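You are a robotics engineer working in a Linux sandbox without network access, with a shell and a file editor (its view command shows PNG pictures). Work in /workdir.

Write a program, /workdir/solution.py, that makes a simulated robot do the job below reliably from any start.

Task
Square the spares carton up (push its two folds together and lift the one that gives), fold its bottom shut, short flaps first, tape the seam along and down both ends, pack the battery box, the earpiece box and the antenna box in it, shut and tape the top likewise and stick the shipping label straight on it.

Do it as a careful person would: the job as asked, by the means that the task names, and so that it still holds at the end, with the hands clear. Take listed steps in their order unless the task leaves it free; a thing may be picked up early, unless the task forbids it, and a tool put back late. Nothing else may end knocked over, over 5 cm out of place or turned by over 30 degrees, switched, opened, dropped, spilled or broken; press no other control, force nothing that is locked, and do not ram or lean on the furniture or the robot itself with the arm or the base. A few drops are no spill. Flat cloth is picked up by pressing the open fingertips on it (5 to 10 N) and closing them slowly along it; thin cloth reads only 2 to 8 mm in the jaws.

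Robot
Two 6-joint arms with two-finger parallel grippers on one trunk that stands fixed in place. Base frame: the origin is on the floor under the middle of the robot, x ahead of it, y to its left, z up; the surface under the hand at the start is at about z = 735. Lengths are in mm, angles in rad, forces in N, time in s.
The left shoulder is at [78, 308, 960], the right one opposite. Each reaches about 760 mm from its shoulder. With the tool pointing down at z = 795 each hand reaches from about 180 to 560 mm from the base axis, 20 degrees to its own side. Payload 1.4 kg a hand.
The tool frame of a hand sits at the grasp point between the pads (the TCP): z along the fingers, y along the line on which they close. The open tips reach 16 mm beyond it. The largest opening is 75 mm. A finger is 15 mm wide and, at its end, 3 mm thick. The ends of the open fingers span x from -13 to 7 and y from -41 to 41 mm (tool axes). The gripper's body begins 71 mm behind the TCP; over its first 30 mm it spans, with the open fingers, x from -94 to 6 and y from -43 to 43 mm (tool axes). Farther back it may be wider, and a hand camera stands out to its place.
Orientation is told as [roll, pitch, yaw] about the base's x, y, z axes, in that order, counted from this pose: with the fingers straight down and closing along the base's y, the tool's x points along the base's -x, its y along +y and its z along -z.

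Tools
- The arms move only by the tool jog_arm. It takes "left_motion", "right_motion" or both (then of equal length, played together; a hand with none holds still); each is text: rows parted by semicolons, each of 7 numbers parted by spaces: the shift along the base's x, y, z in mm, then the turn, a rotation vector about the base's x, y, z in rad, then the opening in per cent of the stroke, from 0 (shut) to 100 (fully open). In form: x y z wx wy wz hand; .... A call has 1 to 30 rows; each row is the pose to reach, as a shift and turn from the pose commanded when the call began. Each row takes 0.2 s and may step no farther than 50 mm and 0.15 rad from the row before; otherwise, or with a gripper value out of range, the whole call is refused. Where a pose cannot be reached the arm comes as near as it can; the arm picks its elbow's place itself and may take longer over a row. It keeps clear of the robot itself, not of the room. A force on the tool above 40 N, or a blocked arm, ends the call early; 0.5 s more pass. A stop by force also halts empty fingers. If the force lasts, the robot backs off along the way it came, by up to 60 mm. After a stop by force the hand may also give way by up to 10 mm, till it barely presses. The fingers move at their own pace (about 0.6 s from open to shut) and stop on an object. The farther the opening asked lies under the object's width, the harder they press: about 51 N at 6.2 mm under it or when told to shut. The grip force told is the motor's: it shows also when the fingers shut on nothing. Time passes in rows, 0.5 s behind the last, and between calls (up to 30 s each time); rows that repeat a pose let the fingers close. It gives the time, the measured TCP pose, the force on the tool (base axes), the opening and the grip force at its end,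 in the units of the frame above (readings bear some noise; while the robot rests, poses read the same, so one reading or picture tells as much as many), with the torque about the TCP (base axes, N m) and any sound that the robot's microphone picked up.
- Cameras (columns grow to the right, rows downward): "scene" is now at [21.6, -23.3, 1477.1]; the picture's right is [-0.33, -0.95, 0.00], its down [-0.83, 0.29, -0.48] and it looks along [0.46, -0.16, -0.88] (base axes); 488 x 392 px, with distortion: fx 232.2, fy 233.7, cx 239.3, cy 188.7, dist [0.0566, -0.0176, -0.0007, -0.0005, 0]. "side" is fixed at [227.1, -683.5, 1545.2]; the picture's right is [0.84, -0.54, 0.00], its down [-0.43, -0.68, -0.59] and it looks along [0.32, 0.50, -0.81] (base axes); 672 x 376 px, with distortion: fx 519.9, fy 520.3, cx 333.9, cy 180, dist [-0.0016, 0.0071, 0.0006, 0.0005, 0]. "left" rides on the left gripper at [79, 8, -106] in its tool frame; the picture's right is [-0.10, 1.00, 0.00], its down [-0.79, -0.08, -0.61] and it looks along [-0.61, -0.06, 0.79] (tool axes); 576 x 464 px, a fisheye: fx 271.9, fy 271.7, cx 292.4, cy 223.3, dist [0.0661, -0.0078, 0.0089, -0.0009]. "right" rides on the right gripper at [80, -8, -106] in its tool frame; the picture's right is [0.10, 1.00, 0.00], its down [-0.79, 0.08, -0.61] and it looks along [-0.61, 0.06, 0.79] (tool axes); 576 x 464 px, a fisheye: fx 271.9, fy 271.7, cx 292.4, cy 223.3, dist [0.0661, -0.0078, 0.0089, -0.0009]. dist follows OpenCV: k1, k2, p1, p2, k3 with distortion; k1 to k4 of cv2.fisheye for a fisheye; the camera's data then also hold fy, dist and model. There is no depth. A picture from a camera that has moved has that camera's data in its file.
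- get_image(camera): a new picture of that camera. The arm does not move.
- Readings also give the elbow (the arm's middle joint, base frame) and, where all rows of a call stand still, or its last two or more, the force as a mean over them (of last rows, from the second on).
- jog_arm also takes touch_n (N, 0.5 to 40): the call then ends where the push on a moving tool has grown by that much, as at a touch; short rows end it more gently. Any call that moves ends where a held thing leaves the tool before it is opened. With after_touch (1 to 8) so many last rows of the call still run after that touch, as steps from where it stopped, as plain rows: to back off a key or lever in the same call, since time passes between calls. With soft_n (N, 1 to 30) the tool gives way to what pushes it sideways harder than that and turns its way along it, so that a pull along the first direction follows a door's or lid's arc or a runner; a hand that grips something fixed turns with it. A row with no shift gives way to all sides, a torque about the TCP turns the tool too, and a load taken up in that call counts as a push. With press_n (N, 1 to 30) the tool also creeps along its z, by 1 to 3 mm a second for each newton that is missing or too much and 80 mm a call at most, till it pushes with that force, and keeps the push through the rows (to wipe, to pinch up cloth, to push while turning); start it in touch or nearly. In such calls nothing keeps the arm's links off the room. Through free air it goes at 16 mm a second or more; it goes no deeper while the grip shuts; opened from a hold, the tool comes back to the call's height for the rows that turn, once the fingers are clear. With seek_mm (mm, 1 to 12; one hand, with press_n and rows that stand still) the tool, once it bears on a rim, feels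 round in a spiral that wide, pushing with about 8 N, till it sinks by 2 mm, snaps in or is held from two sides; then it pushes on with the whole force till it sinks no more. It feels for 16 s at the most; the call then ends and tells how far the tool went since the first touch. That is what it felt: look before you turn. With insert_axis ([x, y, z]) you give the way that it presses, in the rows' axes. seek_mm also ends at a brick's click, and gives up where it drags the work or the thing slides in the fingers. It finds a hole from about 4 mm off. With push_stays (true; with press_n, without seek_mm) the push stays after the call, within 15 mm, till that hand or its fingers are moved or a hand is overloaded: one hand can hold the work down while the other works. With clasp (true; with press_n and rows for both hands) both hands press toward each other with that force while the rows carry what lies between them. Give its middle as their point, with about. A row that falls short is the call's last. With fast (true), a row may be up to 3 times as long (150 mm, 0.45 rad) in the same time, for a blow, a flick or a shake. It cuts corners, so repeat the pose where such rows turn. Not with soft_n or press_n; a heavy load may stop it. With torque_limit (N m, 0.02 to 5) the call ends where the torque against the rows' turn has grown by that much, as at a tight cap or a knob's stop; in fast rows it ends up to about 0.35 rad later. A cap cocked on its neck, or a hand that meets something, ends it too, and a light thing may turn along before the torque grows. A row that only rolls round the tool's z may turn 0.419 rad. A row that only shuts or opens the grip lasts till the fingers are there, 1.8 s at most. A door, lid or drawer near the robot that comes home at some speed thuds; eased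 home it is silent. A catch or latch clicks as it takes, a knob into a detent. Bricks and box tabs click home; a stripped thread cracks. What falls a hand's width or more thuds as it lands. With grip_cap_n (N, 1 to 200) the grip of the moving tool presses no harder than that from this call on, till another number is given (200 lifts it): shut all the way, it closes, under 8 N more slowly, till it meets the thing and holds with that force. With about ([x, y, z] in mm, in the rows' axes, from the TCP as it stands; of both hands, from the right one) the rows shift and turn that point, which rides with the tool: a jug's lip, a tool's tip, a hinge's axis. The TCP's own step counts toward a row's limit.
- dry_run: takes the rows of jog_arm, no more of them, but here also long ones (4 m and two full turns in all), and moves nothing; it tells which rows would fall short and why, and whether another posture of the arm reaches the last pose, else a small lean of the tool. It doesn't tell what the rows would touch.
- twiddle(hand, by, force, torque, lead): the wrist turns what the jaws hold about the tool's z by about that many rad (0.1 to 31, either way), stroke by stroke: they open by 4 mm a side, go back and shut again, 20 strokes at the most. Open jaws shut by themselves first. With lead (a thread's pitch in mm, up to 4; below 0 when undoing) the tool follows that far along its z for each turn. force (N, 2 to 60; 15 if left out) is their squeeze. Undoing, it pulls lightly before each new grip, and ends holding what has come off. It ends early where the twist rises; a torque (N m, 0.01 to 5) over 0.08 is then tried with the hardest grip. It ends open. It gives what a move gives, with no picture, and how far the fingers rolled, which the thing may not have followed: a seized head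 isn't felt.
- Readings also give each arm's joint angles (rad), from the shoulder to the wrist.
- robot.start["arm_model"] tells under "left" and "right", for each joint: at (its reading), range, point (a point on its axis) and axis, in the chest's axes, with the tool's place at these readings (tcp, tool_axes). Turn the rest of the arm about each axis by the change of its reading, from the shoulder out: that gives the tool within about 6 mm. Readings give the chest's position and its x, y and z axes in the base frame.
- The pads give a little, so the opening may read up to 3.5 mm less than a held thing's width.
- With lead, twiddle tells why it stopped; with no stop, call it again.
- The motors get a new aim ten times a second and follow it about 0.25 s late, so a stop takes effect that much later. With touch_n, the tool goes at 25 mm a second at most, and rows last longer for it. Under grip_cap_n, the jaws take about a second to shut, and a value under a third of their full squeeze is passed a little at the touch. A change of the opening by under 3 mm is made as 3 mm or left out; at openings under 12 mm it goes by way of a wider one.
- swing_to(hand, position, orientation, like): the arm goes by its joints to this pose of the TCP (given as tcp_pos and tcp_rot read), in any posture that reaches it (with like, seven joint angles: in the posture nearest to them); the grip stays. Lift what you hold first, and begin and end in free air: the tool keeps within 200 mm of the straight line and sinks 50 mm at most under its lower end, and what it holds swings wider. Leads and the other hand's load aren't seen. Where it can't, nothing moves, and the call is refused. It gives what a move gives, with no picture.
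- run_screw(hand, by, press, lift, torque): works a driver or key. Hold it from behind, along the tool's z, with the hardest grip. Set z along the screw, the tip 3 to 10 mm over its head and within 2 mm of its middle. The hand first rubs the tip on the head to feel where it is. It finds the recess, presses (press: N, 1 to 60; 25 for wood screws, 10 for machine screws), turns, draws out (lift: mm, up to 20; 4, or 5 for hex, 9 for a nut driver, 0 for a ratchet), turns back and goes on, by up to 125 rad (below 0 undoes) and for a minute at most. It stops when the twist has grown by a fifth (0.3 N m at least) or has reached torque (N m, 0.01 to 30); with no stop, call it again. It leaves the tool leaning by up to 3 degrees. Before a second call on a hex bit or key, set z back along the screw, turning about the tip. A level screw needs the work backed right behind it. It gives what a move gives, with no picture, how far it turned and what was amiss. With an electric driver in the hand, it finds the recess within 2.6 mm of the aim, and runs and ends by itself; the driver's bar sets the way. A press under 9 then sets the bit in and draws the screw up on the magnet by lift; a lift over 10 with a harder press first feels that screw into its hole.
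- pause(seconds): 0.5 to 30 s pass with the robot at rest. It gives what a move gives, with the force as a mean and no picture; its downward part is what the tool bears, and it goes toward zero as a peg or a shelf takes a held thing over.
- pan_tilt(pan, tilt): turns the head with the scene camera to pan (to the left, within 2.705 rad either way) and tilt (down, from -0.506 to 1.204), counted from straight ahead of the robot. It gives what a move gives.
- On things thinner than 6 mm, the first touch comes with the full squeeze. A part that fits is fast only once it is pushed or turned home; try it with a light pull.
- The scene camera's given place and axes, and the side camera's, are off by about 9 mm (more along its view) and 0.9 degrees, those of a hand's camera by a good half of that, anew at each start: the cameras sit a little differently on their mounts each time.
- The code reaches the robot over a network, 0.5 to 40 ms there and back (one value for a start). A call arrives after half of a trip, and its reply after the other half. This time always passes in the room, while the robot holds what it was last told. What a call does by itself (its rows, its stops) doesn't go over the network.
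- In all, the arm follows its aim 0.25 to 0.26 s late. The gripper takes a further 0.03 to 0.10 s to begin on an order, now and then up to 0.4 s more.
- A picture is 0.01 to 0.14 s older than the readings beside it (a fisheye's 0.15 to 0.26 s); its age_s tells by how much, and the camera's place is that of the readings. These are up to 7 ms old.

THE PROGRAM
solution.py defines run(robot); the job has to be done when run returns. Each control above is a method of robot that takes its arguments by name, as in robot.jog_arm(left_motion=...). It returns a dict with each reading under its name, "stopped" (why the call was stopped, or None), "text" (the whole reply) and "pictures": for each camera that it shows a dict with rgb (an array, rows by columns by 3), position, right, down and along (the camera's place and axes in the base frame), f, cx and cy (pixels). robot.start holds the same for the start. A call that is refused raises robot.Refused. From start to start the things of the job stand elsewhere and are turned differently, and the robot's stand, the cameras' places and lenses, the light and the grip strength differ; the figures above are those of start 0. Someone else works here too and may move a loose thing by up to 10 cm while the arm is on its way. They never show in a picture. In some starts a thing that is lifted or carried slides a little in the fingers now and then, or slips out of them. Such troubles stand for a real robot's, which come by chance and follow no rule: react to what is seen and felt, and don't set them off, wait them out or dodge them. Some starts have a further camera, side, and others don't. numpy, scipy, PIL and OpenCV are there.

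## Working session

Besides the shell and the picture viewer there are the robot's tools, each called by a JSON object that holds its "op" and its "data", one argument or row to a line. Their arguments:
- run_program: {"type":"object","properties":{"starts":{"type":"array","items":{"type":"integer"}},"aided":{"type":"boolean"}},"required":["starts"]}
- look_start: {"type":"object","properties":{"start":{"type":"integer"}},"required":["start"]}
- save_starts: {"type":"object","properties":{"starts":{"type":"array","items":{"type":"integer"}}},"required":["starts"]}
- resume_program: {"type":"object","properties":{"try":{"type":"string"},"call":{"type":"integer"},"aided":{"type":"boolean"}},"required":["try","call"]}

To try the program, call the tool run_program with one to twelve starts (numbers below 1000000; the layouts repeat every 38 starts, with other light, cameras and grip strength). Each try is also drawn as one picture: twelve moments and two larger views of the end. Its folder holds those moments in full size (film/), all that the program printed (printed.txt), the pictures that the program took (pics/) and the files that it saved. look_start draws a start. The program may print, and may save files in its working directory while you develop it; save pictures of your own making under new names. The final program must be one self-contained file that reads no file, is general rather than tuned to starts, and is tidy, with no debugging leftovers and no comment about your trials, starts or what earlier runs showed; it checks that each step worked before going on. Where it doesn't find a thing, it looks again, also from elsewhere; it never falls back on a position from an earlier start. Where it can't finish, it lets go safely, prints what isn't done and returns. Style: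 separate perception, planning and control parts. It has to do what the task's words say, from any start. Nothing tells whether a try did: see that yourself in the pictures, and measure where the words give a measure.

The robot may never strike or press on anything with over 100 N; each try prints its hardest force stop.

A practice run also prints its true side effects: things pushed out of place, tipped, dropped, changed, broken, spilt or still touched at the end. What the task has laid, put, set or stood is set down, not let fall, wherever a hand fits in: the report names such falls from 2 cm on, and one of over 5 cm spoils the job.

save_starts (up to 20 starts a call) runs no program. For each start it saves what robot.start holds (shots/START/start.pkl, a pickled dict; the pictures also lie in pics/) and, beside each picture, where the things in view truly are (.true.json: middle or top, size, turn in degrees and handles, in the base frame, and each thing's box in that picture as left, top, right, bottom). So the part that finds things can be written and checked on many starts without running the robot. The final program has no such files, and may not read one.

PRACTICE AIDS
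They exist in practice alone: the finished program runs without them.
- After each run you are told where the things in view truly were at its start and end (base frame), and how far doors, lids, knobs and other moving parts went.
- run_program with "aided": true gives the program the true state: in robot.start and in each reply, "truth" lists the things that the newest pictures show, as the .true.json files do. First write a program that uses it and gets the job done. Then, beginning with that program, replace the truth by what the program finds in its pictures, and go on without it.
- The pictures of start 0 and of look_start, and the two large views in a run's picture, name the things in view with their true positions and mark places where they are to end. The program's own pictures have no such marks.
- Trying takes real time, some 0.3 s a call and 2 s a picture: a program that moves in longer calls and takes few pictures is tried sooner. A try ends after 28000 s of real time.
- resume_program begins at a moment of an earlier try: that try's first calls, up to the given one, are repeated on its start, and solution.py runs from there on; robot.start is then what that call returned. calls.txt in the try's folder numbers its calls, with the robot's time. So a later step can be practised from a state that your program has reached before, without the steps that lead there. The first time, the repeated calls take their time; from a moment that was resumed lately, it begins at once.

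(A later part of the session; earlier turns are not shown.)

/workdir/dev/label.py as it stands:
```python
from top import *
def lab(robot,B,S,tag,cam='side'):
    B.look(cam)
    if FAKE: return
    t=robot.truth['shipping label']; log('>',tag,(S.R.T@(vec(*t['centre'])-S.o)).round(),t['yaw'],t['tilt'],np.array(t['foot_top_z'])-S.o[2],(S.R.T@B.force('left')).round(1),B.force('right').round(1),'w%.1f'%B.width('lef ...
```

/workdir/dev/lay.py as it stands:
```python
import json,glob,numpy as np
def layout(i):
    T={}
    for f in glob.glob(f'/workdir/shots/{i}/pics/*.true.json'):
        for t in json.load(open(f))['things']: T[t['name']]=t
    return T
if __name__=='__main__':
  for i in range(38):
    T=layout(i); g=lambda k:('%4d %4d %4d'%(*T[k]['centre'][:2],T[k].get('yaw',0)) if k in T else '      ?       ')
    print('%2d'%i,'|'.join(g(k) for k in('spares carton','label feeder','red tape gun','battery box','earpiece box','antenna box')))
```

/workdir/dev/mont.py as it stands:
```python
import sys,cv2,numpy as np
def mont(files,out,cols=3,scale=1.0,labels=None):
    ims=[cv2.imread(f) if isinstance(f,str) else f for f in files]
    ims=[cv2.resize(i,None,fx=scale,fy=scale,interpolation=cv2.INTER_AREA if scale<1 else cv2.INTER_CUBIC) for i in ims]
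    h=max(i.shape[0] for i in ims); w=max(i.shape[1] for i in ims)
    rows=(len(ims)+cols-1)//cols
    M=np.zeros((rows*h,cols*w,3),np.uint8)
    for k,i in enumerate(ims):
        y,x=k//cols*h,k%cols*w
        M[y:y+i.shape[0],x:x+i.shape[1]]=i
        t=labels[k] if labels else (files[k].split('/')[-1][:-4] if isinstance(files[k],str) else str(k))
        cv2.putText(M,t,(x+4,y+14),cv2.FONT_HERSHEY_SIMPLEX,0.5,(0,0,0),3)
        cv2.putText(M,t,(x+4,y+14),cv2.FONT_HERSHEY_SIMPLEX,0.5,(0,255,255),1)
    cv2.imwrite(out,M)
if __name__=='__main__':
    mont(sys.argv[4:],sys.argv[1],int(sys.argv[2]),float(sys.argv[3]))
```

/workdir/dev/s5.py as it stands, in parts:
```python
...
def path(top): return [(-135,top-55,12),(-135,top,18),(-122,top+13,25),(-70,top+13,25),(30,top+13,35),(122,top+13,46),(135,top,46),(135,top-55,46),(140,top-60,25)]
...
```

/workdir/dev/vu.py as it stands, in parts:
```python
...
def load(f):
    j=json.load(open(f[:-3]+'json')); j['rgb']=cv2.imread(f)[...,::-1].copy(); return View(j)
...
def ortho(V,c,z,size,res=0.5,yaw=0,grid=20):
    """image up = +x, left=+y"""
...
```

```bash
cd /workdir; ls runs | tr '\n' ' '; echo; for r in 035 022 015; do echo "=== $r"; cat runs/${r}*/solution.py; done
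```

```text
003_start23 004_start23 005_start23 006_start4 007_start4 008_start14 009_start14 010_start14 011_start14 012_start14 013_start14 014_start14 015_start14 016_start14 017_start14 018_start14 019_start14 020_start14 021_start14 022_start14 023_start14 024_start14 025_start14 026_start14 027_start14 028_start14 029_start14 030_start14 031_start14 032_start14 033_start14 034_start14 035_start14 036_start14 037_start14 038_start14 039_start14 040_start14 041_start14 042_start14 043_start14 044_start14 045_start14 046_start14 047_start14 048_start14 049_start14 050_start14 051_start14 052_start14 053_start14 054_start14 055_start14 056_start14 057_start14 058_start14 059_start14 060_start14 061_start14 062_start14 063_start14 064_start14 065_start14 066_start14 067_start14 068_start14 069_start14 070_start14 071_start14 072_start14 073_start14 074_start14 075_start14 
=== 035
import sys
sys.path.insert(0,'/workdir/dev')
from job import *
def run(robot):
    robot=Spy(robot); B=Body(robot); restore(B,'022',29); watch(B)
    c=vec(448,-94,735); u=-EY; v=EX; Bh=c+120*u
    def way(th,f,down=0,off=0):
        t=np.radians(th); dd=np.cos(t)*u+np.sin(t)*EZ; n=np.sin(t)*u-np.cos(t)*EZ
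        return tip(Bh+150*dd+4*n+off*u,frame(-u*0.35+v*0.3-EZ,-v),push=-f*n-down*EZ)
    B.go(right=way(133,1,3),step=10); robot.pause(seconds=30); B.look('scene'); say(robot,'held')
    B.go(right=[way(th,0) for th in range(130,60,-10)],step=10)
    B.go(right=Aim(B.aim['right'].p+vec(0,-40,40)))
    B.look('scene'); say(robot,'free'); truth_room(B,robot)
    c,R=truth_carton(robot)
    if c[2]<815 or c[0]>0 and abs(c[1]+87)>30: c=vec(449,-87,824); B.room['carton']=[Block(c,rz(d(-90)),(124,133,89))]
    hand,P,Rs=tipping_plan(B,c,d(-90),(465,-120),d(-35))
    B.travel('right',Aim(vec(350,-380,1020),att(30,0,0),0))
    tip_up(robot,B,hand,P,Rs)
    B.look('side')
=== 022
import sys
sys.path.insert(0,'/workdir/dev')
from dbg import *
from ctl import *
def run(robot):
    robot=Spy(robot); B=Body(robot); restore(B,'015',21); watch(B)
    c=vec(448,-94,735); a=np.radians(-90); u=vec(np.cos(a),np.sin(a),0); v=np.cross(EZ,u)
    tip=lambda p,R,**k: Aim(p-16*R[:,2],R,**k)
    Bh=c+120*u; A=c-120*u
    def way(th,f,down=0,off=0):
        t=np.radians(th); d=np.cos(t)*u+np.sin(t)*EZ; n=np.sin(t)*u-np.cos(t)*EZ
        R=frame(-u*0.35+v*0.3-EZ,-v)
        p=Bh+170*d+10*u-EZ*20 if th<100 else Bh+150*d+4*n
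        return tip(p+off*u,R,push=-f*n-down*EZ)
    RL=frame(-EZ+1.5*u,-v)
    B.go(left=tip(A-3*u+EZ*3,RL,push=2*u-3*EZ),turn=0.07); robot.brief('inclined')
    for th in(100,110,118):
        B.go(right=way(th,2),step=10); robot.brief(th); log(B.force('left'),B.force('right'))
    B.look('side')
    B.go(right=way(120,1,3),step=10); robot.brief(120); log(B.force('left'),B.force('right'))
    B.go(left=[Aim(push=NONE),Aim(B.aim['left'].p-u*40+EZ*30),Aim(B.aim['left'].p-u*120+EZ*200)],step=15); robot.brief('left off')
    for th in(130,140,150,160):
        B.go(right=way(th,1,3),step=10); robot.brief(th); log(B.force('right'))
    B.look('side')
    for th in range(150,60,-10):
        B.go(right=way(th,0),step=10); robot.brief(th); log(B.force('right'))
    B.robot.pause(seconds=10.0); robot.brief('later')
    B.look('side');B.look('scene')
=== 015
import sys
sys.path.insert(0,'/workdir/dev')
from dbg import *
from ctl import *
def run(robot):
    robot=Spy(robot); B=Body(robot); restore(B,'014',15); watch(B)
    c=vec(450,-95,735); a=np.radians(-90); u=vec(np.cos(a),np.sin(a),0); v=np.cross(EZ,u)
    tip=lambda p,R,**k: Aim(p-16*R[:,2],R,**k)
    Bh=c+120*u
    R0=B.aim['right'].R
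    def at(th,f,low,lean=0):
        t=np.radians(th)
        R=frame(-u*lean+v*(0.05+0.25*min(th,90)/90)-EZ,-v)
        B.go(left=Aim(push=f*u-3*EZ),right=tip(Bh+170*(np.cos(t)*u+np.sin(t)*EZ)+(4+low*0.3)*u-EZ*low,R,push=-f*u),step=10,ramp=3)
        robot.brief(th); log(B.force('left'),B.force('right'))
    for th,f,low,lean in((22,14,8,0),(32,8,10,0),(45,5,14,.1),(60,3,18,.2),(75,2,20,.3),(90,2,20,.3)): at(th,f,low,lean)
    B.look('side');B.look('scene')
    for th in (80,70,60,50,40): at(th,0,20,.3)
    B.look('side');B.look('scene')
```

```bash
cd /workdir; for r in 074 068 069 070 072 043 045 052; do echo "=== $r"; cat runs/${r}*/solution.py; done
```

```text
=== 074
import sys,os
sys.path.insert(0,'/workdir/dev')
from label import *
def run(robot):
    robot=Spy(robot); B=Body(robot); restore(B,'073',562); watch(B)
    S=Stand(485,-151,836,d(-44))
    R=att(70,0,90)
    B.go(left=tip(vec(545,150,806),R,grip=30),step=8); lab(robot,B,'at','left')
    B.go(left=tip(vec(560,150,806),R),step=8); lab(robot,B,'in','left')
    B.go(left=[Aim(grip=g) for g in(15,8,0,0,0)]); lab(robot,B,'shut','left'); B.look('side')
    for dx,dz in((-15,3),(-40,8),(-70,15),(-100,30),(-100,100)):
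        B.go(left=tip(vec(560+dx,150,806+dz),att(70+dx/10,0,90)),step=8); lab(robot,B,(dx,dz),'left')
    B.look('side')
=== 068
import sys,os
sys.path.insert(0,'/workdir/dev')
from pack import *
def run(robot):
    robot=Spy(robot); B=Body(robot); restore(B,'052',273); watch(B)
    F=os.environ.get('FAKE')
    B.look('scene'); S=truth_stand(robot) if not F else Stand(489,-98,920,d(-41))
    B.room['carton']=[Block(S.o-92*EZ,S.R,(124,89,95))]
    slide(robot,B,S.o[:2],np.arctan2(S.a[1],S.a[0]),vec(460,-120),d(-56),924,{'left':(-85,45),'right':(70,-45)},[o for k,v in B.room.items() if k!='carton' for o in v])
    B.look('scene'); say(robot,'slid'); S=truth_stand(robot) if not F else Stand(460,-120,920,d(-56))
    B.room['carton']=[Block(S.o-92*EZ,S.R,(124,89,95))]
    roll_over(robot,B,S,(420,-115),d(-60)); B.look('side')
    B.room['carton']=[Block(vec(420,-115,828),rz(d(-60)),(130,95,94))]
    B.travel('right',Aim(vec(380,-480,950),att(20,0,0)))
    for name,n in(('battery box',-34),('earpiece box',34),('antenna box',0)):
        B.travel('left',Aim(vec(330,330,980),att(20,0,0))); B.look('scene'); truth_room(B,robot); B.room['carton']=[Block(vec(420,-115,828),rz(d(-60)),(130,95,94))]
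        take_box(robot,B,name); S,at=put_in(robot,B,name,n)
        if n==34:
            B.go(left=[Aim(grip=0)]*3+[at(30,0,795),at(30,0,757)],step=8); B.go(left=[Aim(grip=g) for g in(15,30,45,60,72,72,50,40)]); B.go(left=[at(30,0,800),at(55,0,805)],step=12)
        B.go(left=at(55,0,965),step=25); B.look('left'); B.travel('left',Aim(vec(330,330,980),att(20,0,0))); B.look('side'); where(robot,B,S)
=== 069
import sys,os
sys.path.insert(0,'/workdir/dev')
from pack import *
def run(robot):
    robot=Spy(robot); B=Body(robot); restore(B,'068',381); watch(B)
    F=os.environ.get('FAKE')
    def sees(A):
        B.look('scene'); S=truth_stand(robot) if not F else Stand(419,-89,836,d(-59)); B.room['carton']=S.walls()+[S.flap(k,A.get(k,0)) for k in S.sides]; return S
    A={}; S=sees(A); log(S.o)
    for side,down in(('s+',[]),('s-',['s+'])):
        short_flap(robot,B,S,side,down,verbose=True); A[side]=85; S=sees(A); say(robot,'free')
    B.travel('right',Aim(vec(420,-420,980),att(35,0,0),0)); B.look('side')
=== 070
import sys,os
sys.path.insert(0,'/workdir/dev')
from top import *
def run(robot):
    robot=Spy(robot); B=Body(robot); restore(B,'069',428); watch(B)
    A={'s+':85,'s-':85}; S=sees(robot,B,A,Stand(419,-89,836,d(-59))); G=Stand(490,-145,836,d(-41))
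    pinch(B,'left',grip_long(B,S)); move_stand(B,'left',S,G,1.0); unpinch(B,'left'); S=sees(robot,B,A,G); say(robot,'turned')
    S=long_flaps(robot,B,S,A)
    W=hold_both(S,tilt=60,push=21); B.travel('left',W[0]); walk(robot,B,'left',W[1:],(1,2))
    A={k:90 for k in A}; S=sees(robot,B,A,S); B.look('side')
    GR=grasp_axes(18,180); c2=vec(444,-484,764); y2=d(43); B.room.pop('red tape gun',0)
    take_gun(B,c2,y2,GR); B.go(right=Aim(B.aim['right'].p+60*EZ))
    tape_run(robot,B,S,GR,(-30,att(72,-88,0)))
    B.travel('left',Aim(vec(330,330,950),att(20,0,0)))
    B.room['carton']=[Block(S.o-50*EZ,S.R,(124,89,55))]
    G=rz(y2); B.travel('right',Aim(c2+G@GRIP_AT+80*EZ,G@GR)); put_gun(B,c2,y2,GR)
    B.look('scene'); B.look('side')
=== 072
import sys,os
sys.path.insert(0,'/workdir/dev')
from top import *
def run(robot):
    robot=Spy(robot); B=Body(robot); restore(B,'071',542); watch(B)
    S=Stand(485,-151,836,d(-44)); GR=grasp_axes(18,180)
    def at(*w,step=4,say=True,**k):
        B.go(right=gun_aim2(S,GR,*w,**k),step=step,turn=0.04)
        if not FAKE and say: B.look('scene'); log('>',k.get('tau'),k.get('psi'),*gun_pose(robot,S),(S.R.T@B.force('right')).round().astype(int),B.state.get('heard',''))
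    P=lambda s,z:s*S.a+z*EZ
    B.go(left=Aim(push=NONE)); B.go(left=Aim(B.aim['left'].p+30*EZ+40*S.b)); B.travel('left',Aim(vec(330,330,950),att(20,0,0)))
    for n,taus,psis,fs in((-48,(4,4,5,6,7,8,9,10,11,12,13,8,4,4),[3]*14,[8]*14),(55,[4]*14,(3,3,5,7,9,11,13,3,1,-1,-3,-5,-7,3),[8]*14),(3,[4]*14,[3]*14,(1,2,3,4,5,7,10,13,16,20,8,8,8,8))):
        at(110,60,33,push=NONE,n=n,tau=4,psi=3,step=25,say=False); at(100,26,33,push=NONE,n=n,tau=4,psi=3,step=10); log('lane',n)
        for i,(tau,psi,f) in enumerate(zip(taus,psis,fs)):
            at(100-14*i,24,33,push=P(-.5,-f),n=n,tau=tau,psi=psi)
        at(-85,60,33,push=NONE,n=n,tau=4,psi=3,step=10)
    B.look('side')
=== 043
import sys
sys.path.insert(0,'/workdir/dev')
from job import *
def run(robot):
    robot=Spy(robot); B=Body(robot); restore(B,'041',121); watch(B)
    A={'s+':80,'s-':80}; S=see(robot,B,A)
    for side,o in(('s-','s+'),('s+','s-')):
        short_flap(robot,B,S,side,[o],skip=True); S=see(robot,B,A); say(robot,'free')
    B.travel('right',Aim(vec(420,-380,1020),att(35,0,0),0))
    pinch(B,'left',grip_long(B,S)); S=see(robot,B,A); say(robot,'pinched')
    move_stand(B,'left',S,Stand(465,-125,920,d(-37)),0.6); B.go(left=Aim(push=-2*EZ)); S=see(robot,B,A); say(robot,'turned')
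    a=B.aim['left']; n=S.sides['l+'][0]; t=np.cross(EZ,n); h=S.at('l+',0,4)
    B.point['left']=a.R.T@(h+t*((a.p-h)@t)-a.p)
    for f in(0,10,20,30,40,50,60):
        Q=rot(t,-d(f))
        B.go(left=Aim(h+Q@(a.p-h),Q@a.R,push=-6*EZ),turn=0.04); B.look('scene'); say(robot,f)
        w=B.wrench('left'); p=B.pose('left')[0]; log(w[:3],'M %.2f'%(-(w[3:]+np.cross(p-h,w[:3]))@t/1000))
    B.look('side')
=== 045
import sys
sys.path.insert(0,'/workdir/dev')
from tape import *
def run(robot):
    robot=Spy(robot); B=Body(robot); restore(B,'044',184); watch(B)
    A={'s+':90,'s-':90,'l+':85,'l-':85}; S=see(robot,B,A)
    W=hold_both(S,push=18); B.go(left=[Aim(W[1].p,W[1].R,60,NONE),Aim(W[1].p,grip=60),Aim(W[2].p,push=W[2].push)],step=12)
    B.look('right'); S=see(robot,B,A); say(robot,'held')
    T=robot.truth['red tape gun']; c=vec(*T['centre']); yaw=d(T['yaw']); G0=grasp_axes(20,0); GR=grasp_axes(18,180)
    take_gun(B,c,yaw,G0)
    y2=d(42); c2=c+(rz(yaw)-rz(y2))@GRIP_AT; put_gun(B,c2,y2,G0)
    B.look('scene'); B.look('right'); T=robot.truth['red tape gun']; log(c2,T)
    take_gun(B,c2,y2,GR); B.go(right=Aim(B.aim['right'].p+130*EZ))
    B.look('scene'); log(robot.truth['red tape gun'])
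    B.travel('right',gun_aim(S,GR,175,-48,12))
    def at(*w,**k):
        B.go(right=gun_aim(S,GR,*w,**k),step=8,turn=0.05); B.look('scene')
        log('   ',w,gun_now(B,S,GR),gun_true(robot,S),S.R.T@B.force('right')); say(robot,'')
    at(160,-48,12); B.look('side')
    P=lambda s,z:s*S.a+z*EZ
    at(137,-48,12,push=P(-4,0)); at(137,-25,14,push=P(-4,0)); at(137,0,18,push=P(-4,0)); B.look('side')
    at(133,14,24,push=P(-4,-4)); at(123,19,30,push=P(-1,-7)); at(90,19,33,push=P(-1,-7));  at(50,19,35,push=P(-1,-7)); B.look('side'); B.look('left')
=== 052
import sys
sys.path.insert(0,'/workdir/dev')
from tape import *
def run(robot):
    robot=Spy(robot); B=Body(robot); restore(B,'051',258); watch(B)
    S=Stand(488,-98,920,d(-41)); GR=grasp_axes(18,180); G0=grasp_axes(20,0)
    def at(*w,**k):
        B.go(right=gun_aim(S,GR,*w,**k),step=8,turn=0.05); B.look('scene')
        log('   ',w,gun_now(B,S,GR),gun_true(robot,S),S.R.T@B.force('right')); say(robot,'')
    at(-155,-50,35,push=NONE); at(-180,-40,35,push=NONE); B.look('side'); at(-180,50,35,push=NONE)
    B.go(left=Aim(push=NONE)); B.go(left=Aim(B.aim['left'].p+30*EZ+40*S.b)); 
    B.travel('left',Aim(vec(330,330,950),att(20,0,0)))
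    B.room['carton']=[Block(S.o-92*EZ,S.R,(124,89,95))]
    c2=vec(442.5,-493.4,764); G=rz(d(42)); B.travel('right',Aim(c2+G@GRIP_AT+100*EZ,G@GR))
    put_gun(B,c2,d(42),GR)
    B.look('scene'); B.look('side')
    B.travel('left',Aim(S.o-230*S.a-40*EZ,att(50,-41,0))); B.look('left')
    log(robot.truth['red tape gun'])
```

```bash
cd /workdir; python3 dev/lay.py; ls shots/14/pics; python3 -c "
import json
for t in json.load(open('shots/14/pics/000_scene.true.json'))['things']: print(t)
"
```

```text
 0       ?       |      ?       |      ?       | 464  -25    2| 484  137  156| 388  114 -113
 1       ?       |      ?       |      ?       | 393   47  164| 531  100  120| 410  171  145
 2  469 -236  -99|      ?       |      ?       | 399  -10  -22| 375  135  -84| 530  -31 -146
 3  537 -185  -95|      ?       |      ?       | 631   -2    3| 654  159 -179| 502  131  165
 4  378  -79  -73|      ?       |      ?       | 313  308  -88| 397  179  120| 423  290  -28
 5  450 -145  -90| 626  100  -90|      ?       | 317  175 -114| 499   41 -142| 459  160   20
 6  471 -204  -91|      ?       |      ?       | 416   49  176| 546  -18  176| 567  146  -29
 7  516 -115  -98|      ?       |      ?       | 405   62   -1| 508  115  -28| 386  197   42
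 8  450 -195  -90| 626   50  -90|      ?       | 331   51   -3| 438   29   89| 401  153 -157
 9  425 -102  -66|      ?       | 494 -480   19| 307  153  -84| 514  145   52| 501  250  180
10  500 -145  -90|      ?       |      ?       | 395   60    0| 520   89   39| 380  157  -27
11  474 -201  -92| 662   10  -88|      ?       | 440  -18  174| 542   96   19| 455   97 -101
12  461 -180 -105|      ?       |      ?       | 496   35   48| 590  124   93| 365   77  159
13  488 -232 -110|      ?       |      ?       | 403   66  146| 523    9 -160| 650  102   -4
14  450  -95  -90| 626  150  -90|      ?       | 361   78  -26| 301  179   46| 401  253  -83
15  408 -106   -5| 617  274 -105|      ?       | 398  149 -104| 457  266   28| 347  303   59
16  371 -128  -64|      ?       |      ?       | 467  142  -66| 465  250  -78| 334  143   19
17  443 -152 -105|      ?       |      ?       | 332   86  -59| 467   72   -9| 459  176 -180
18  515 -261  -92|      ?       |      ?       | 454  -61  -18| 604  -65  -56| 442   84  110
19  421 -137  -84|      ?       |      ?       | 276   40 -165| 465   57   20| 415  178  -32
20  418 -141  -83|      ?       |      ?       | 487  196  176| 365   75   65| 625  212   32
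21  405 -264  -59|      ?       | 515 -600   15| 372  123  168| 294  -25  -20| 491  -24  107
22  389 -172  -84|      ?       |      ?       | 391   19  104| 530  144  -97| 401  154  104
23  400  -95  -90| 576  150  -90| 414 -516   10| 295  110    0| 443   87  -73| 368  259    5
24  450 -195  -90|      ?       |      ?       | 461  121 -107| 509  -30   95| 310  107  128
25  384 -200  -78|      ?       | 486 -557    4| 434  163  146| 438    7  -88| 310   36  -66
26  500 -195  -90|      ?       |      ?       | 347   57   64| 548  -11 -172| 541  149  157
27  400 -195  -90|      ?       |      ?       | 413   -3 -147| 492  173    6| 275  130  -44
28  432 -117  -75|      ?       |      ?       | 319  130 -111| 474   83  -88| 442  235 -121
29  474  -96  -81|      ?       |      ?       | 420  120   82| 531  117   64| 405  250   76
30  378 -159  -68|      ?       |      ?       | 296  178  -69| 503   56 -156| 541  182   -9
31  511 -139  -90|      ?       |      ?       | 592  181   49| 577   54 -124| 447   90   91
32  455  -82  -75|      ?       |      ?       | 412  124  -50| 558  122  125| 470  230   18
33  500 -245  -90|      ?       |      ?       | 371  110   52| 551  -76   65| 493   76  120
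34  447 -221  -91|      ?       |      ?       | 378    4  106| 489   42   53| 380  157  142
35  360  -89  -82| 666  153 -106|      ?       | 339  114  107| 393  228   94| 500  185   65
36  421 -185  -78|      ?       |      ?       | 314  139  -75| 420   17 -120| 461  172   36
37  340 -128  -86|      ?       |      ?       | 299  106   27| 467  172   49| 343  222 -161
000_left.json
000_left.png
000_left.true.json
000_right.json
000_right.png
000_right.true.json
000_scene.json
000_scene.png
000_scene.true.json
000_side.json
000_side.png
000_side.true.json
{'name': 'spares carton', 'centre': [450.0, -95.0, 737.0], 'size': [240.0, 101.0, 4.0], 'yaw': -90.0, 'tilt': 0, 'foot_top_z': [735.0, 738.0]}
{'name': 'battery box', 'centre': [361.0, 78.0, 749.0], 'size': [90.0, 52.0, 28.0], 'yaw': -26.0, 'tilt': 0, 'foot_top_z': [735.0, 763.0], 'box': [208, 199, 238, 232]}
{'name': 'spares carton inside', 'top': [405.0, -95.0, 823.0], 'size': [228.0, 158.0], 'yaw': -90.0}
{'name': 'earpiece box', 'centre': [301.0, 179.0, 751.0], 'size': [70.0, 50.0, 32.0], 'yaw': 46.0, 'tilt': 0, 'foot_top_z': [735.0, 767.0], 'box': [174, 217, 203, 247]}
{'name': 'antenna box', 'centre': [401.0, 253.0, 748.0], 'size': [120.0, 34.0, 26.0], 'yaw': -83.0, 'tilt': 0, 'foot_top_z': [735.0, 761.0], 'box': [151, 194, 190, 209]}
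{'name': 'shipping label', 'centre': [600.0, 150.0, 810.0], 'size': [76.0, 114.0, 0.0], 'yaw': -90.0, 'tilt': 0, 'foot_top_z': [809.0, 811.0], 'box': [194, 130, 221, 157]}
{'name': 'spares carton front bottom flap', 'centre': [356.0, -95.0, 737.0], 'handles': [[321.0, -56.0, 737.0]], 'moves': 'turns', 'axis': [0.0, 1.0, 0.0], 'pivot': [399.0, -95.0, 737.0], 'now': 0.0, 'shut_open': [90.0, 0.0], 'box': [241, 209, 318, 236]}
{'name': 'spares carton left bottom flap', 'centre': [360.0, -60.0, 744.0], 'handles': [[325.0, -87.0, 745.0]], 'moves': 'turns', 'axis': [0.0, -1.0, 0.03], 'pivot': [403.0, -60.0, 744.0], 'now': 0.0, 'shut_open': [90.0, 0.0], 'box': [241, 205, 295, 233]}
{'name': 'spares carton back bottom flap', 'centre': [356.0, -265.0, 747.0], 'handles': [[321.0, -304.0, 747.0]], 'moves': 'turns', 'axis': [0.0, -1.0, 0.0], 'pivot': [399.0, -265.0, 747.0], 'now': 0.0, 'shut_open': [90.0, 0.0], 'box': [295, 208, 377, 238]}
{'name': 'spares carton left wall', 'centre': [450.0, -60.0, 744.0], 'moves': 'turns', 'axis': [-1.0, 0.0, 0.0], 'pivot': [450.0, -145.0, 745.0], 'now': 2.0, 'shut_open': [90.0, 0.0], 'box': [241, 181, 294, 208]}
{'name': 'spares carton right bottom flap', 'centre': [360.0, -300.0, 740.0], 'handles': [[325.0, -273.0, 739.0]], 'moves': 'turns', 'axis': [0.0, 1.0, -0.03], 'pivot': [403.0, -300.0, 740.0], 'now': -0.0, 'shut_open': [90.0, 0.0]}
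{'name': 'spares carton back wall', 'centre': [450.0, -265.0, 747.0], 'moves': 'turns', 'axis': [-1.0, 0.0, 0.0], 'pivot': [450.0, -385.0, 745.0], 'now': 178.0, 'shut_open': [90.0, 0.0], 'box': [294, 181, 373, 213]}
{'name': 'spares carton right wall', 'centre': [450.0, -300.0, 740.0], 'moves': 'turns', 'axis': [-1.0, 0.0, 0.0], 'pivot': [450.0, -215.0, 738.0], 'now': 2.0, 'shut_open': [90.0, 0.0]}
{'name': 'label feeder', 'centre': [626.0, 150.0, 772.0], 'size': [120.0, 118.0, 75.0], 'yaw': -90.0, 'tilt': 0, 'foot_top_z': [735.0, 810.0], 'box': [189, 125, 229, 162]}
{'name': 'spares carton left top flap', 'centre': [540.0, -60.0, 744.0], 'handles': [[575.0, -60.0, 744.0]], 'moves': 'turns', 'axis': [0.0, 1.0, -0.03], 'pivot': [497.0, -60.0, 744.0], 'now': 0.0, 'shut_open': [90.0, 0.0], 'box': [243, 160, 288, 182]}
{'name': 'spares carton front top flap', 'centre': [544.0, -95.0, 737.0], 'handles': [[579.0, -95.0, 737.0]], 'moves': 'turns', 'axis': [0.0, -1.0, 0.0], 'pivot': [501.0, -95.0, 737.0], 'now': 0.0, 'shut_open': [90.0, 0.0]}
```

```bash
cd /workdir; python3 dev/mont.py v/a.png 3 1.3 shots/{0,1,15,18,21,35}/pics/000_scene.png
```

```text
(no output)
```

View /workdir/v/a.png

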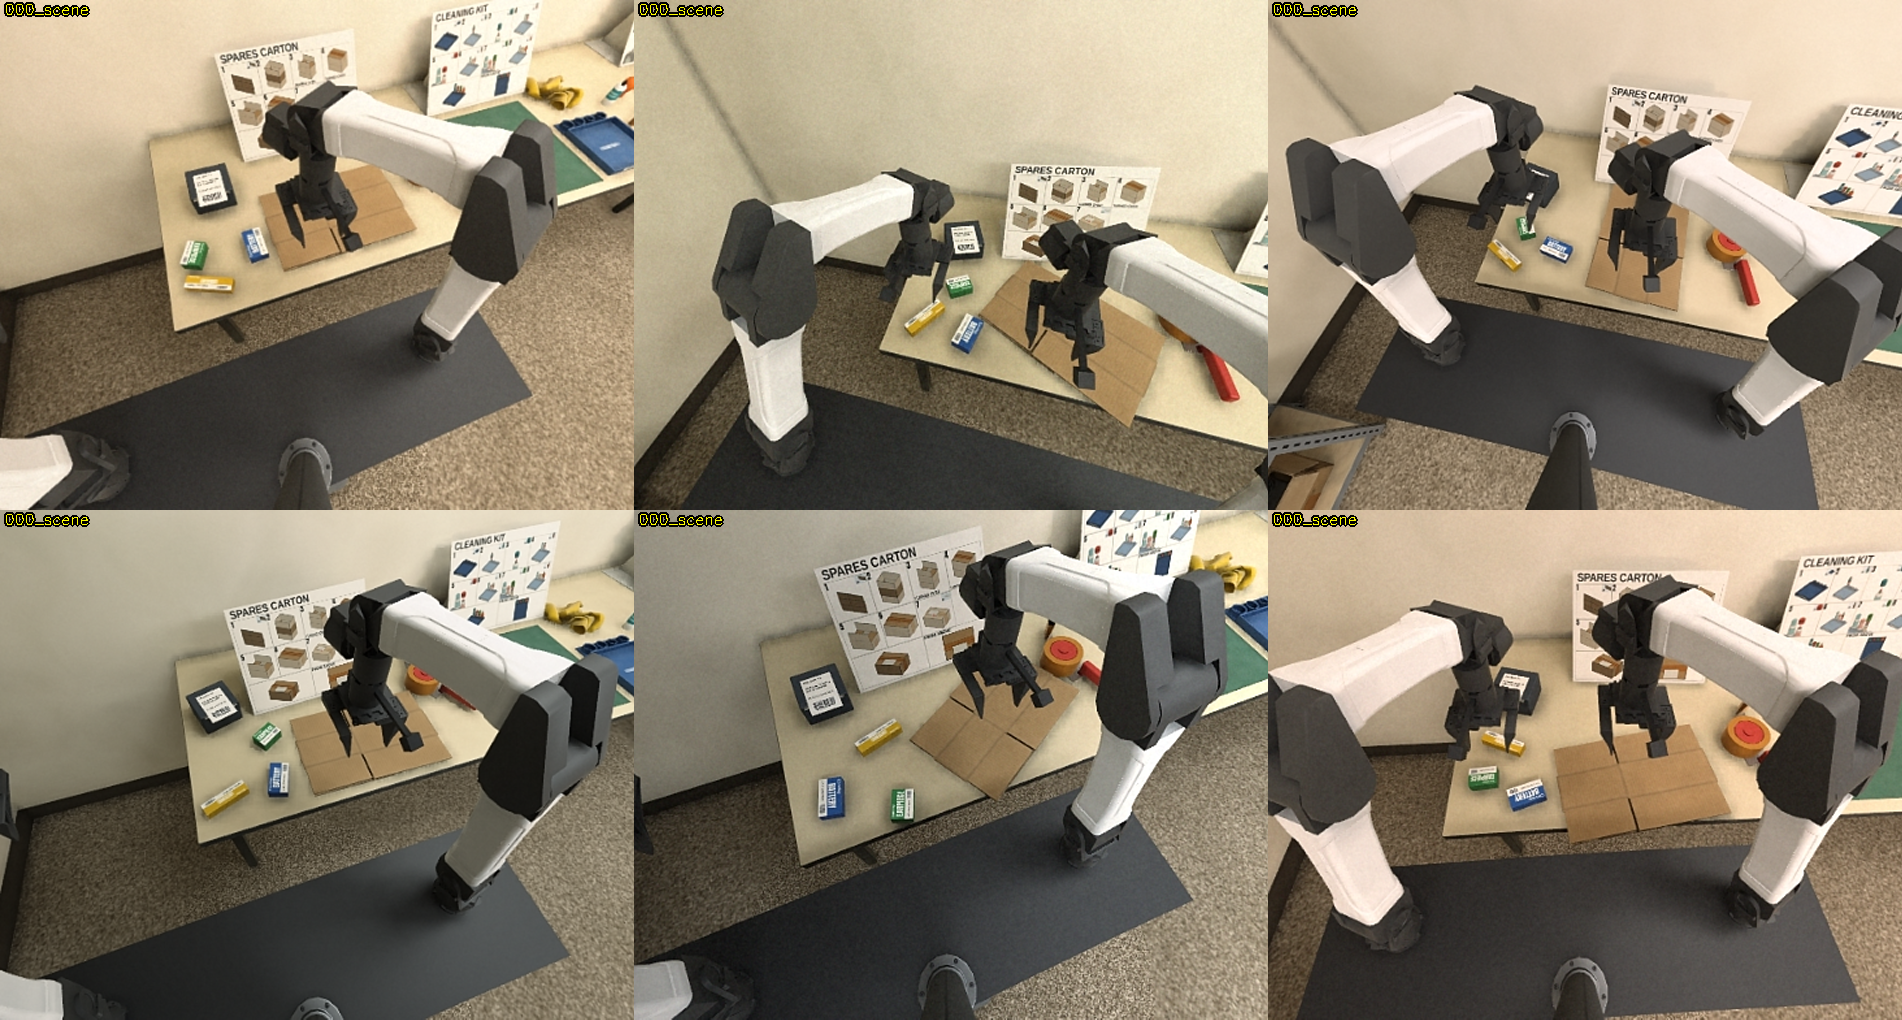

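{"op": "save_starts", "data": {
  "starts": [38,39,40,41,42,43,44,45,46,47,48,49,50,51,52,53,54,55,56,57]
}}

```text
shots/38: start.pkl, pics/000_scene.true.json, pics/000_right.true.json, pics/000_left.true.json, pics/000_side.true.json
shots/39: start.pkl, pics/000_scene.true.json, pics/000_right.true.json, pics/000_left.true.json, pics/000_side.true.json
shots/40: start.pkl, pics/000_scene.true.json, pics/000_right.true.json, pics/000_left.true.json, pics/000_side.true.json
shots/41: start.pkl, pics/000_scene.true.json, pics/000_right.true.json, pics/000_left.true.json, pics/000_side.true.json
shots/42: start.pkl, pics/000_scene.true.json, pics/000_right.true.json, pics/000_left.true.json, pics/000_side.true.json
shots/43: start.pkl, pics/000_scene.true.json, pics/000_right.true.json, pics/000_left.true.json, pics/000_side.true.json
shots/44: start.pkl, pics/000_scene.true.json, pics/000_right.true.json, pics/000_left.true.json, pics/000_side.true.json
shots/45: start.pkl, pics/000_scene.true.json, pics/000_right.true.json, pics/000_left.true.json, pics/000_side.true.json
shots/46: start.pkl, pics/000_scene.true.json, pics/000_right.true.json, pics/000_left.true.json, pics/000_side.true.json
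shots/47: start.pkl, pics/000_scene.true.json, pics/000_right.true.json, pics/000_left.true.json, pics/000_side.true.json
shots/48: start.pkl, pics/000_scene.true.json, pics/000_right.true.json, pics/000_left.true.json, pics/000_side.true.json
shots/49: start.pkl, pics/000_scene.true.json, pics/000_right.true.json, pics/000_left.true.json, pics/000_side.true.json
shots/50: start.pkl, pics/000_scene.true.json, pics/000_right.true.json, pics/000_left.true.json, pics/000_side.true.json
shots/51: start.pkl, pics/000_scene.true.json, pics/000_right.true.json, pics/000_left.true.json, pics/000_side.true.json
shots/52: start.pkl, pics/000_scene.true.json, pics/000_right.true.json, pics/000_left.true.json, pics/000_side.true.json
shots/53: start.pkl, pics/000_scene.true.json, pics/000_right.true.json, pics/000_left.true.json, pics/000_side.true.json
shots/54: start.pkl, pics/000_scene.true.json, pics/000_right.true.json, pics/000_left.true.json, pics/000_side.true.json
shots/55: start.pkl, pics/000_scene.true.json, pics/000_right.true.json, pics/000_left.true.json, pics/000_side.true.json
shots/56: start.pkl, pics/000_scene.true.json, pics/000_right.true.json, pics/000_left.true.json, pics/000_side.true.json
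shots/57: start.pkl, pics/000_scene.true.json, pics/000_right.true.json, pics/000_left.true.json, pics/000_side.true.json
```

```bash
cd /workdir; python3 -c "
import json,glob
names={}
for i in range(38):
  for f in glob.glob(f'shots/{i}/pics/*.true.json'):
    j=json.load(open(f))
    for t in j['things']: names.setdefault(t['name'],[]).append((i,t))
for k,v in names.items():
    if 'carton' not in k: print(k,len(v),v[0])
print([k for k in j if k!='things'])
"; cat dev/mont.py dev/crop.py; ls runs/068*/pics | tail -5; ls runs/068*
```

```text
battery box 152 (0, {'name': 'battery box', 'centre': [464.0, -25.0, 749.0], 'size': [90.0, 52.0, 28.0], 'yaw': 2.0, 'tilt': 0, 'foot_top_z': [735.0, 763.0], 'box': [234, 115, 287, 158]})
earpiece box 152 (0, {'name': 'earpiece box', 'centre': [484.0, 137.0, 751.0], 'size': [70.0, 50.0, 32.0], 'yaw': 156.0, 'tilt': 0, 'foot_top_z': [735.0, 767.0], 'box': [218, 69, 252, 98]})
antenna box 152 (0, {'name': 'antenna box', 'centre': [388.0, 114.0, 748.0], 'size': [120.0, 34.0, 26.0], 'yaw': -113.0, 'tilt': 0, 'foot_top_z': [735.0, 761.0]})
shipping label 152 (0, {'name': 'shipping label', 'centre': [650.0, 50.0, 810.0], 'size': [76.0, 114.0, 0.0], 'yaw': -90.0, 'tilt': 0, 'foot_top_z': [809.0, 811.0], 'box': [288, 40, 353, 80]})
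label feeder 28 (5, {'name': 'label feeder', 'centre': [626.0, 100.0, 772.0], 'size': [120.0, 118.0, 75.0], 'yaw': -90.0, 'tilt': 0, 'foot_top_z': [735.0, 810.0], 'box': [320, 54, 387, 120]})
red tape gun 16 (9, {'name': 'red tape gun', 'centre': [494.0, -480.0, 764.0], 'size': [307.0, 125.0, 58.0], 'yaw': 19.0, 'tilt': 0, 'foot_top_z': [735.0, 793.0], 'handles': [[412.0, -528.0, 764.0]], 'box': [381, 67, 466, 111]})
leaflet 8 (21, {'name': 'leaflet', 'centre': [756.0, -222.0, 868.0], 'size': [420.0, 193.0, 265.0], 'yaw': -87.0, 'tilt': 0, 'foot_top_z': [735.0, 1000.0], 'box': [382, 64, 567, 271]})
['time_s']
import sys,cv2,numpy as np
def mont(files,out,cols=3,scale=1.0,labels=None):
    ims=[cv2.imread(f) if isinstance(f,str) else f for f in files]
    ims=[cv2.resize(i,None,fx=scale,fy=scale,interpolation=cv2.INTER_AREA if scale<1 else cv2.INTER_CUBIC) for i in ims]
    h=max(i.shape[0] for i in ims); w=max(i.shape[1] for i in ims)
    rows=(len(ims)+cols-1)//cols
    M=np.zeros((rows*h,cols*w,3),np.uint8)
    for k,i in enumerate(ims):
        y,x=k//cols*h,k%cols*w
        M[y:y+i.shape[0],x:x+i.shape[1]]=i
        t=labels[k] if labels else (files[k].split('/')[-1][:-4] if isinstance(files[k],str) else str(k))
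        cv2.putText(M,t,(x+4,y+14),cv2.FONT_HERSHEY_SIMPLEX,0.5,(0,0,0),3)
        cv2.putText(M,t,(x+4,y+14),cv2.FONT_HERSHEY_SIMPLEX,0.5,(0,255,255),1)
    cv2.imwrite(out,M)
if __name__=='__main__':
    mont(sys.argv[4:],sys.argv[1],int(sys.argv[2]),float(sys.argv[3]))
import sys,cv2,glob
sys.path.insert(0,'/workdir/dev')
from mont import mont
# crop.py out cols scale x0,y0,x1,y1 files...
b=[int(x) for x in sys.argv[4].split(',')]
fs=sys.argv[5:]
mont([cv2.imread(f)[b[1]:b[3],b[0]:b[2]] for f in fs],sys.argv[1],int(sys.argv[2]),float(sys.argv[3]),[f.split('/')[-1][:-4] for f in fs])
439_left.png
441_side.json
441_side.png
442_scene.json
442_scene.png
calls.txt
film
film.png
hist.pkl
keep.pkl
log.txt
pics
printed.txt
solution.py
```

```bash
cd /workdir; python3 -c "
import json,glob
for i in range(58):
  T={}
  for f in glob.glob(f'shots/{i}/pics/*.true.json'):
    for t in json.load(open(f))['things']: T[t['name']]=t
  if 'leaflet' in T or (i>=38 and i<44): 
    print(i,[(k[:5],T[k]['centre'],T[k]['yaw']) for k in ('leaflet','shipping label','battery box','red tape gun') if k in T])
"; grep -l leaflet runs/*/printed.txt runs/*/log.txt 2>/dev/null | head; python3 - <<'E'
import sys; sys.path.insert(0,'/workdir/dev')
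from vu import *
ims=[]
for i in (0,1,5,15,18,21,27,35):
    V=load(f'/workdir/shots/{i}/pics/000_scene.png')
    ims.append(ortho(V,(400,-130),735,(1200,1300),res=2.7,grid=0))
mont(ims,'/workdir/v/a.png',4,1.0)
E
```

```text
21 [('leafl', [756.0, -222.0, 868.0], -87.0), ('shipp', [626.0, 75.0, 810.0], -86.0), ('batte', [372.0, 123.0, 749.0], 168.0), ('red t', [515.0, -600.0, 764.0], 15.0)]
25 [('leafl', [772.0, -207.0, 868.0], -84.0), ('shipp', [594.0, 106.0, 810.0], -94.0), ('batte', [434.0, 163.0, 749.0], 146.0), ('red t', [486.0, -557.0, 764.0], 4.0)]
38 [('shipp', [650.0, 50.0, 810.0], -90.0), ('batte', [464.0, -25.0, 749.0], 2.0)]
39 [('shipp', [673.0, 113.0, 810.0], -71.0), ('batte', [393.0, 47.0, 749.0], 164.0)]
40 [('shipp', [665.0, 59.0, 810.0], -88.0), ('batte', [399.0, -10.0, 749.0], -22.0)]
41 [('shipp', [776.0, 73.0, 810.0], -72.0), ('batte', [631.0, -2.0, 749.0], 3.0)]
42 [('shipp', [558.0, 172.0, 810.0], -64.0), ('batte', [313.0, 308.0, 749.0], -88.0), ('red t', [467.0, -423.0, 764.0], 14.0)]
43 [('shipp', [600.0, 100.0, 810.0], -90.0), ('batte', [317.0, 175.0, 749.0], -114.0), ('red t', [464.0, -566.0, 764.0], 10.0)]
```

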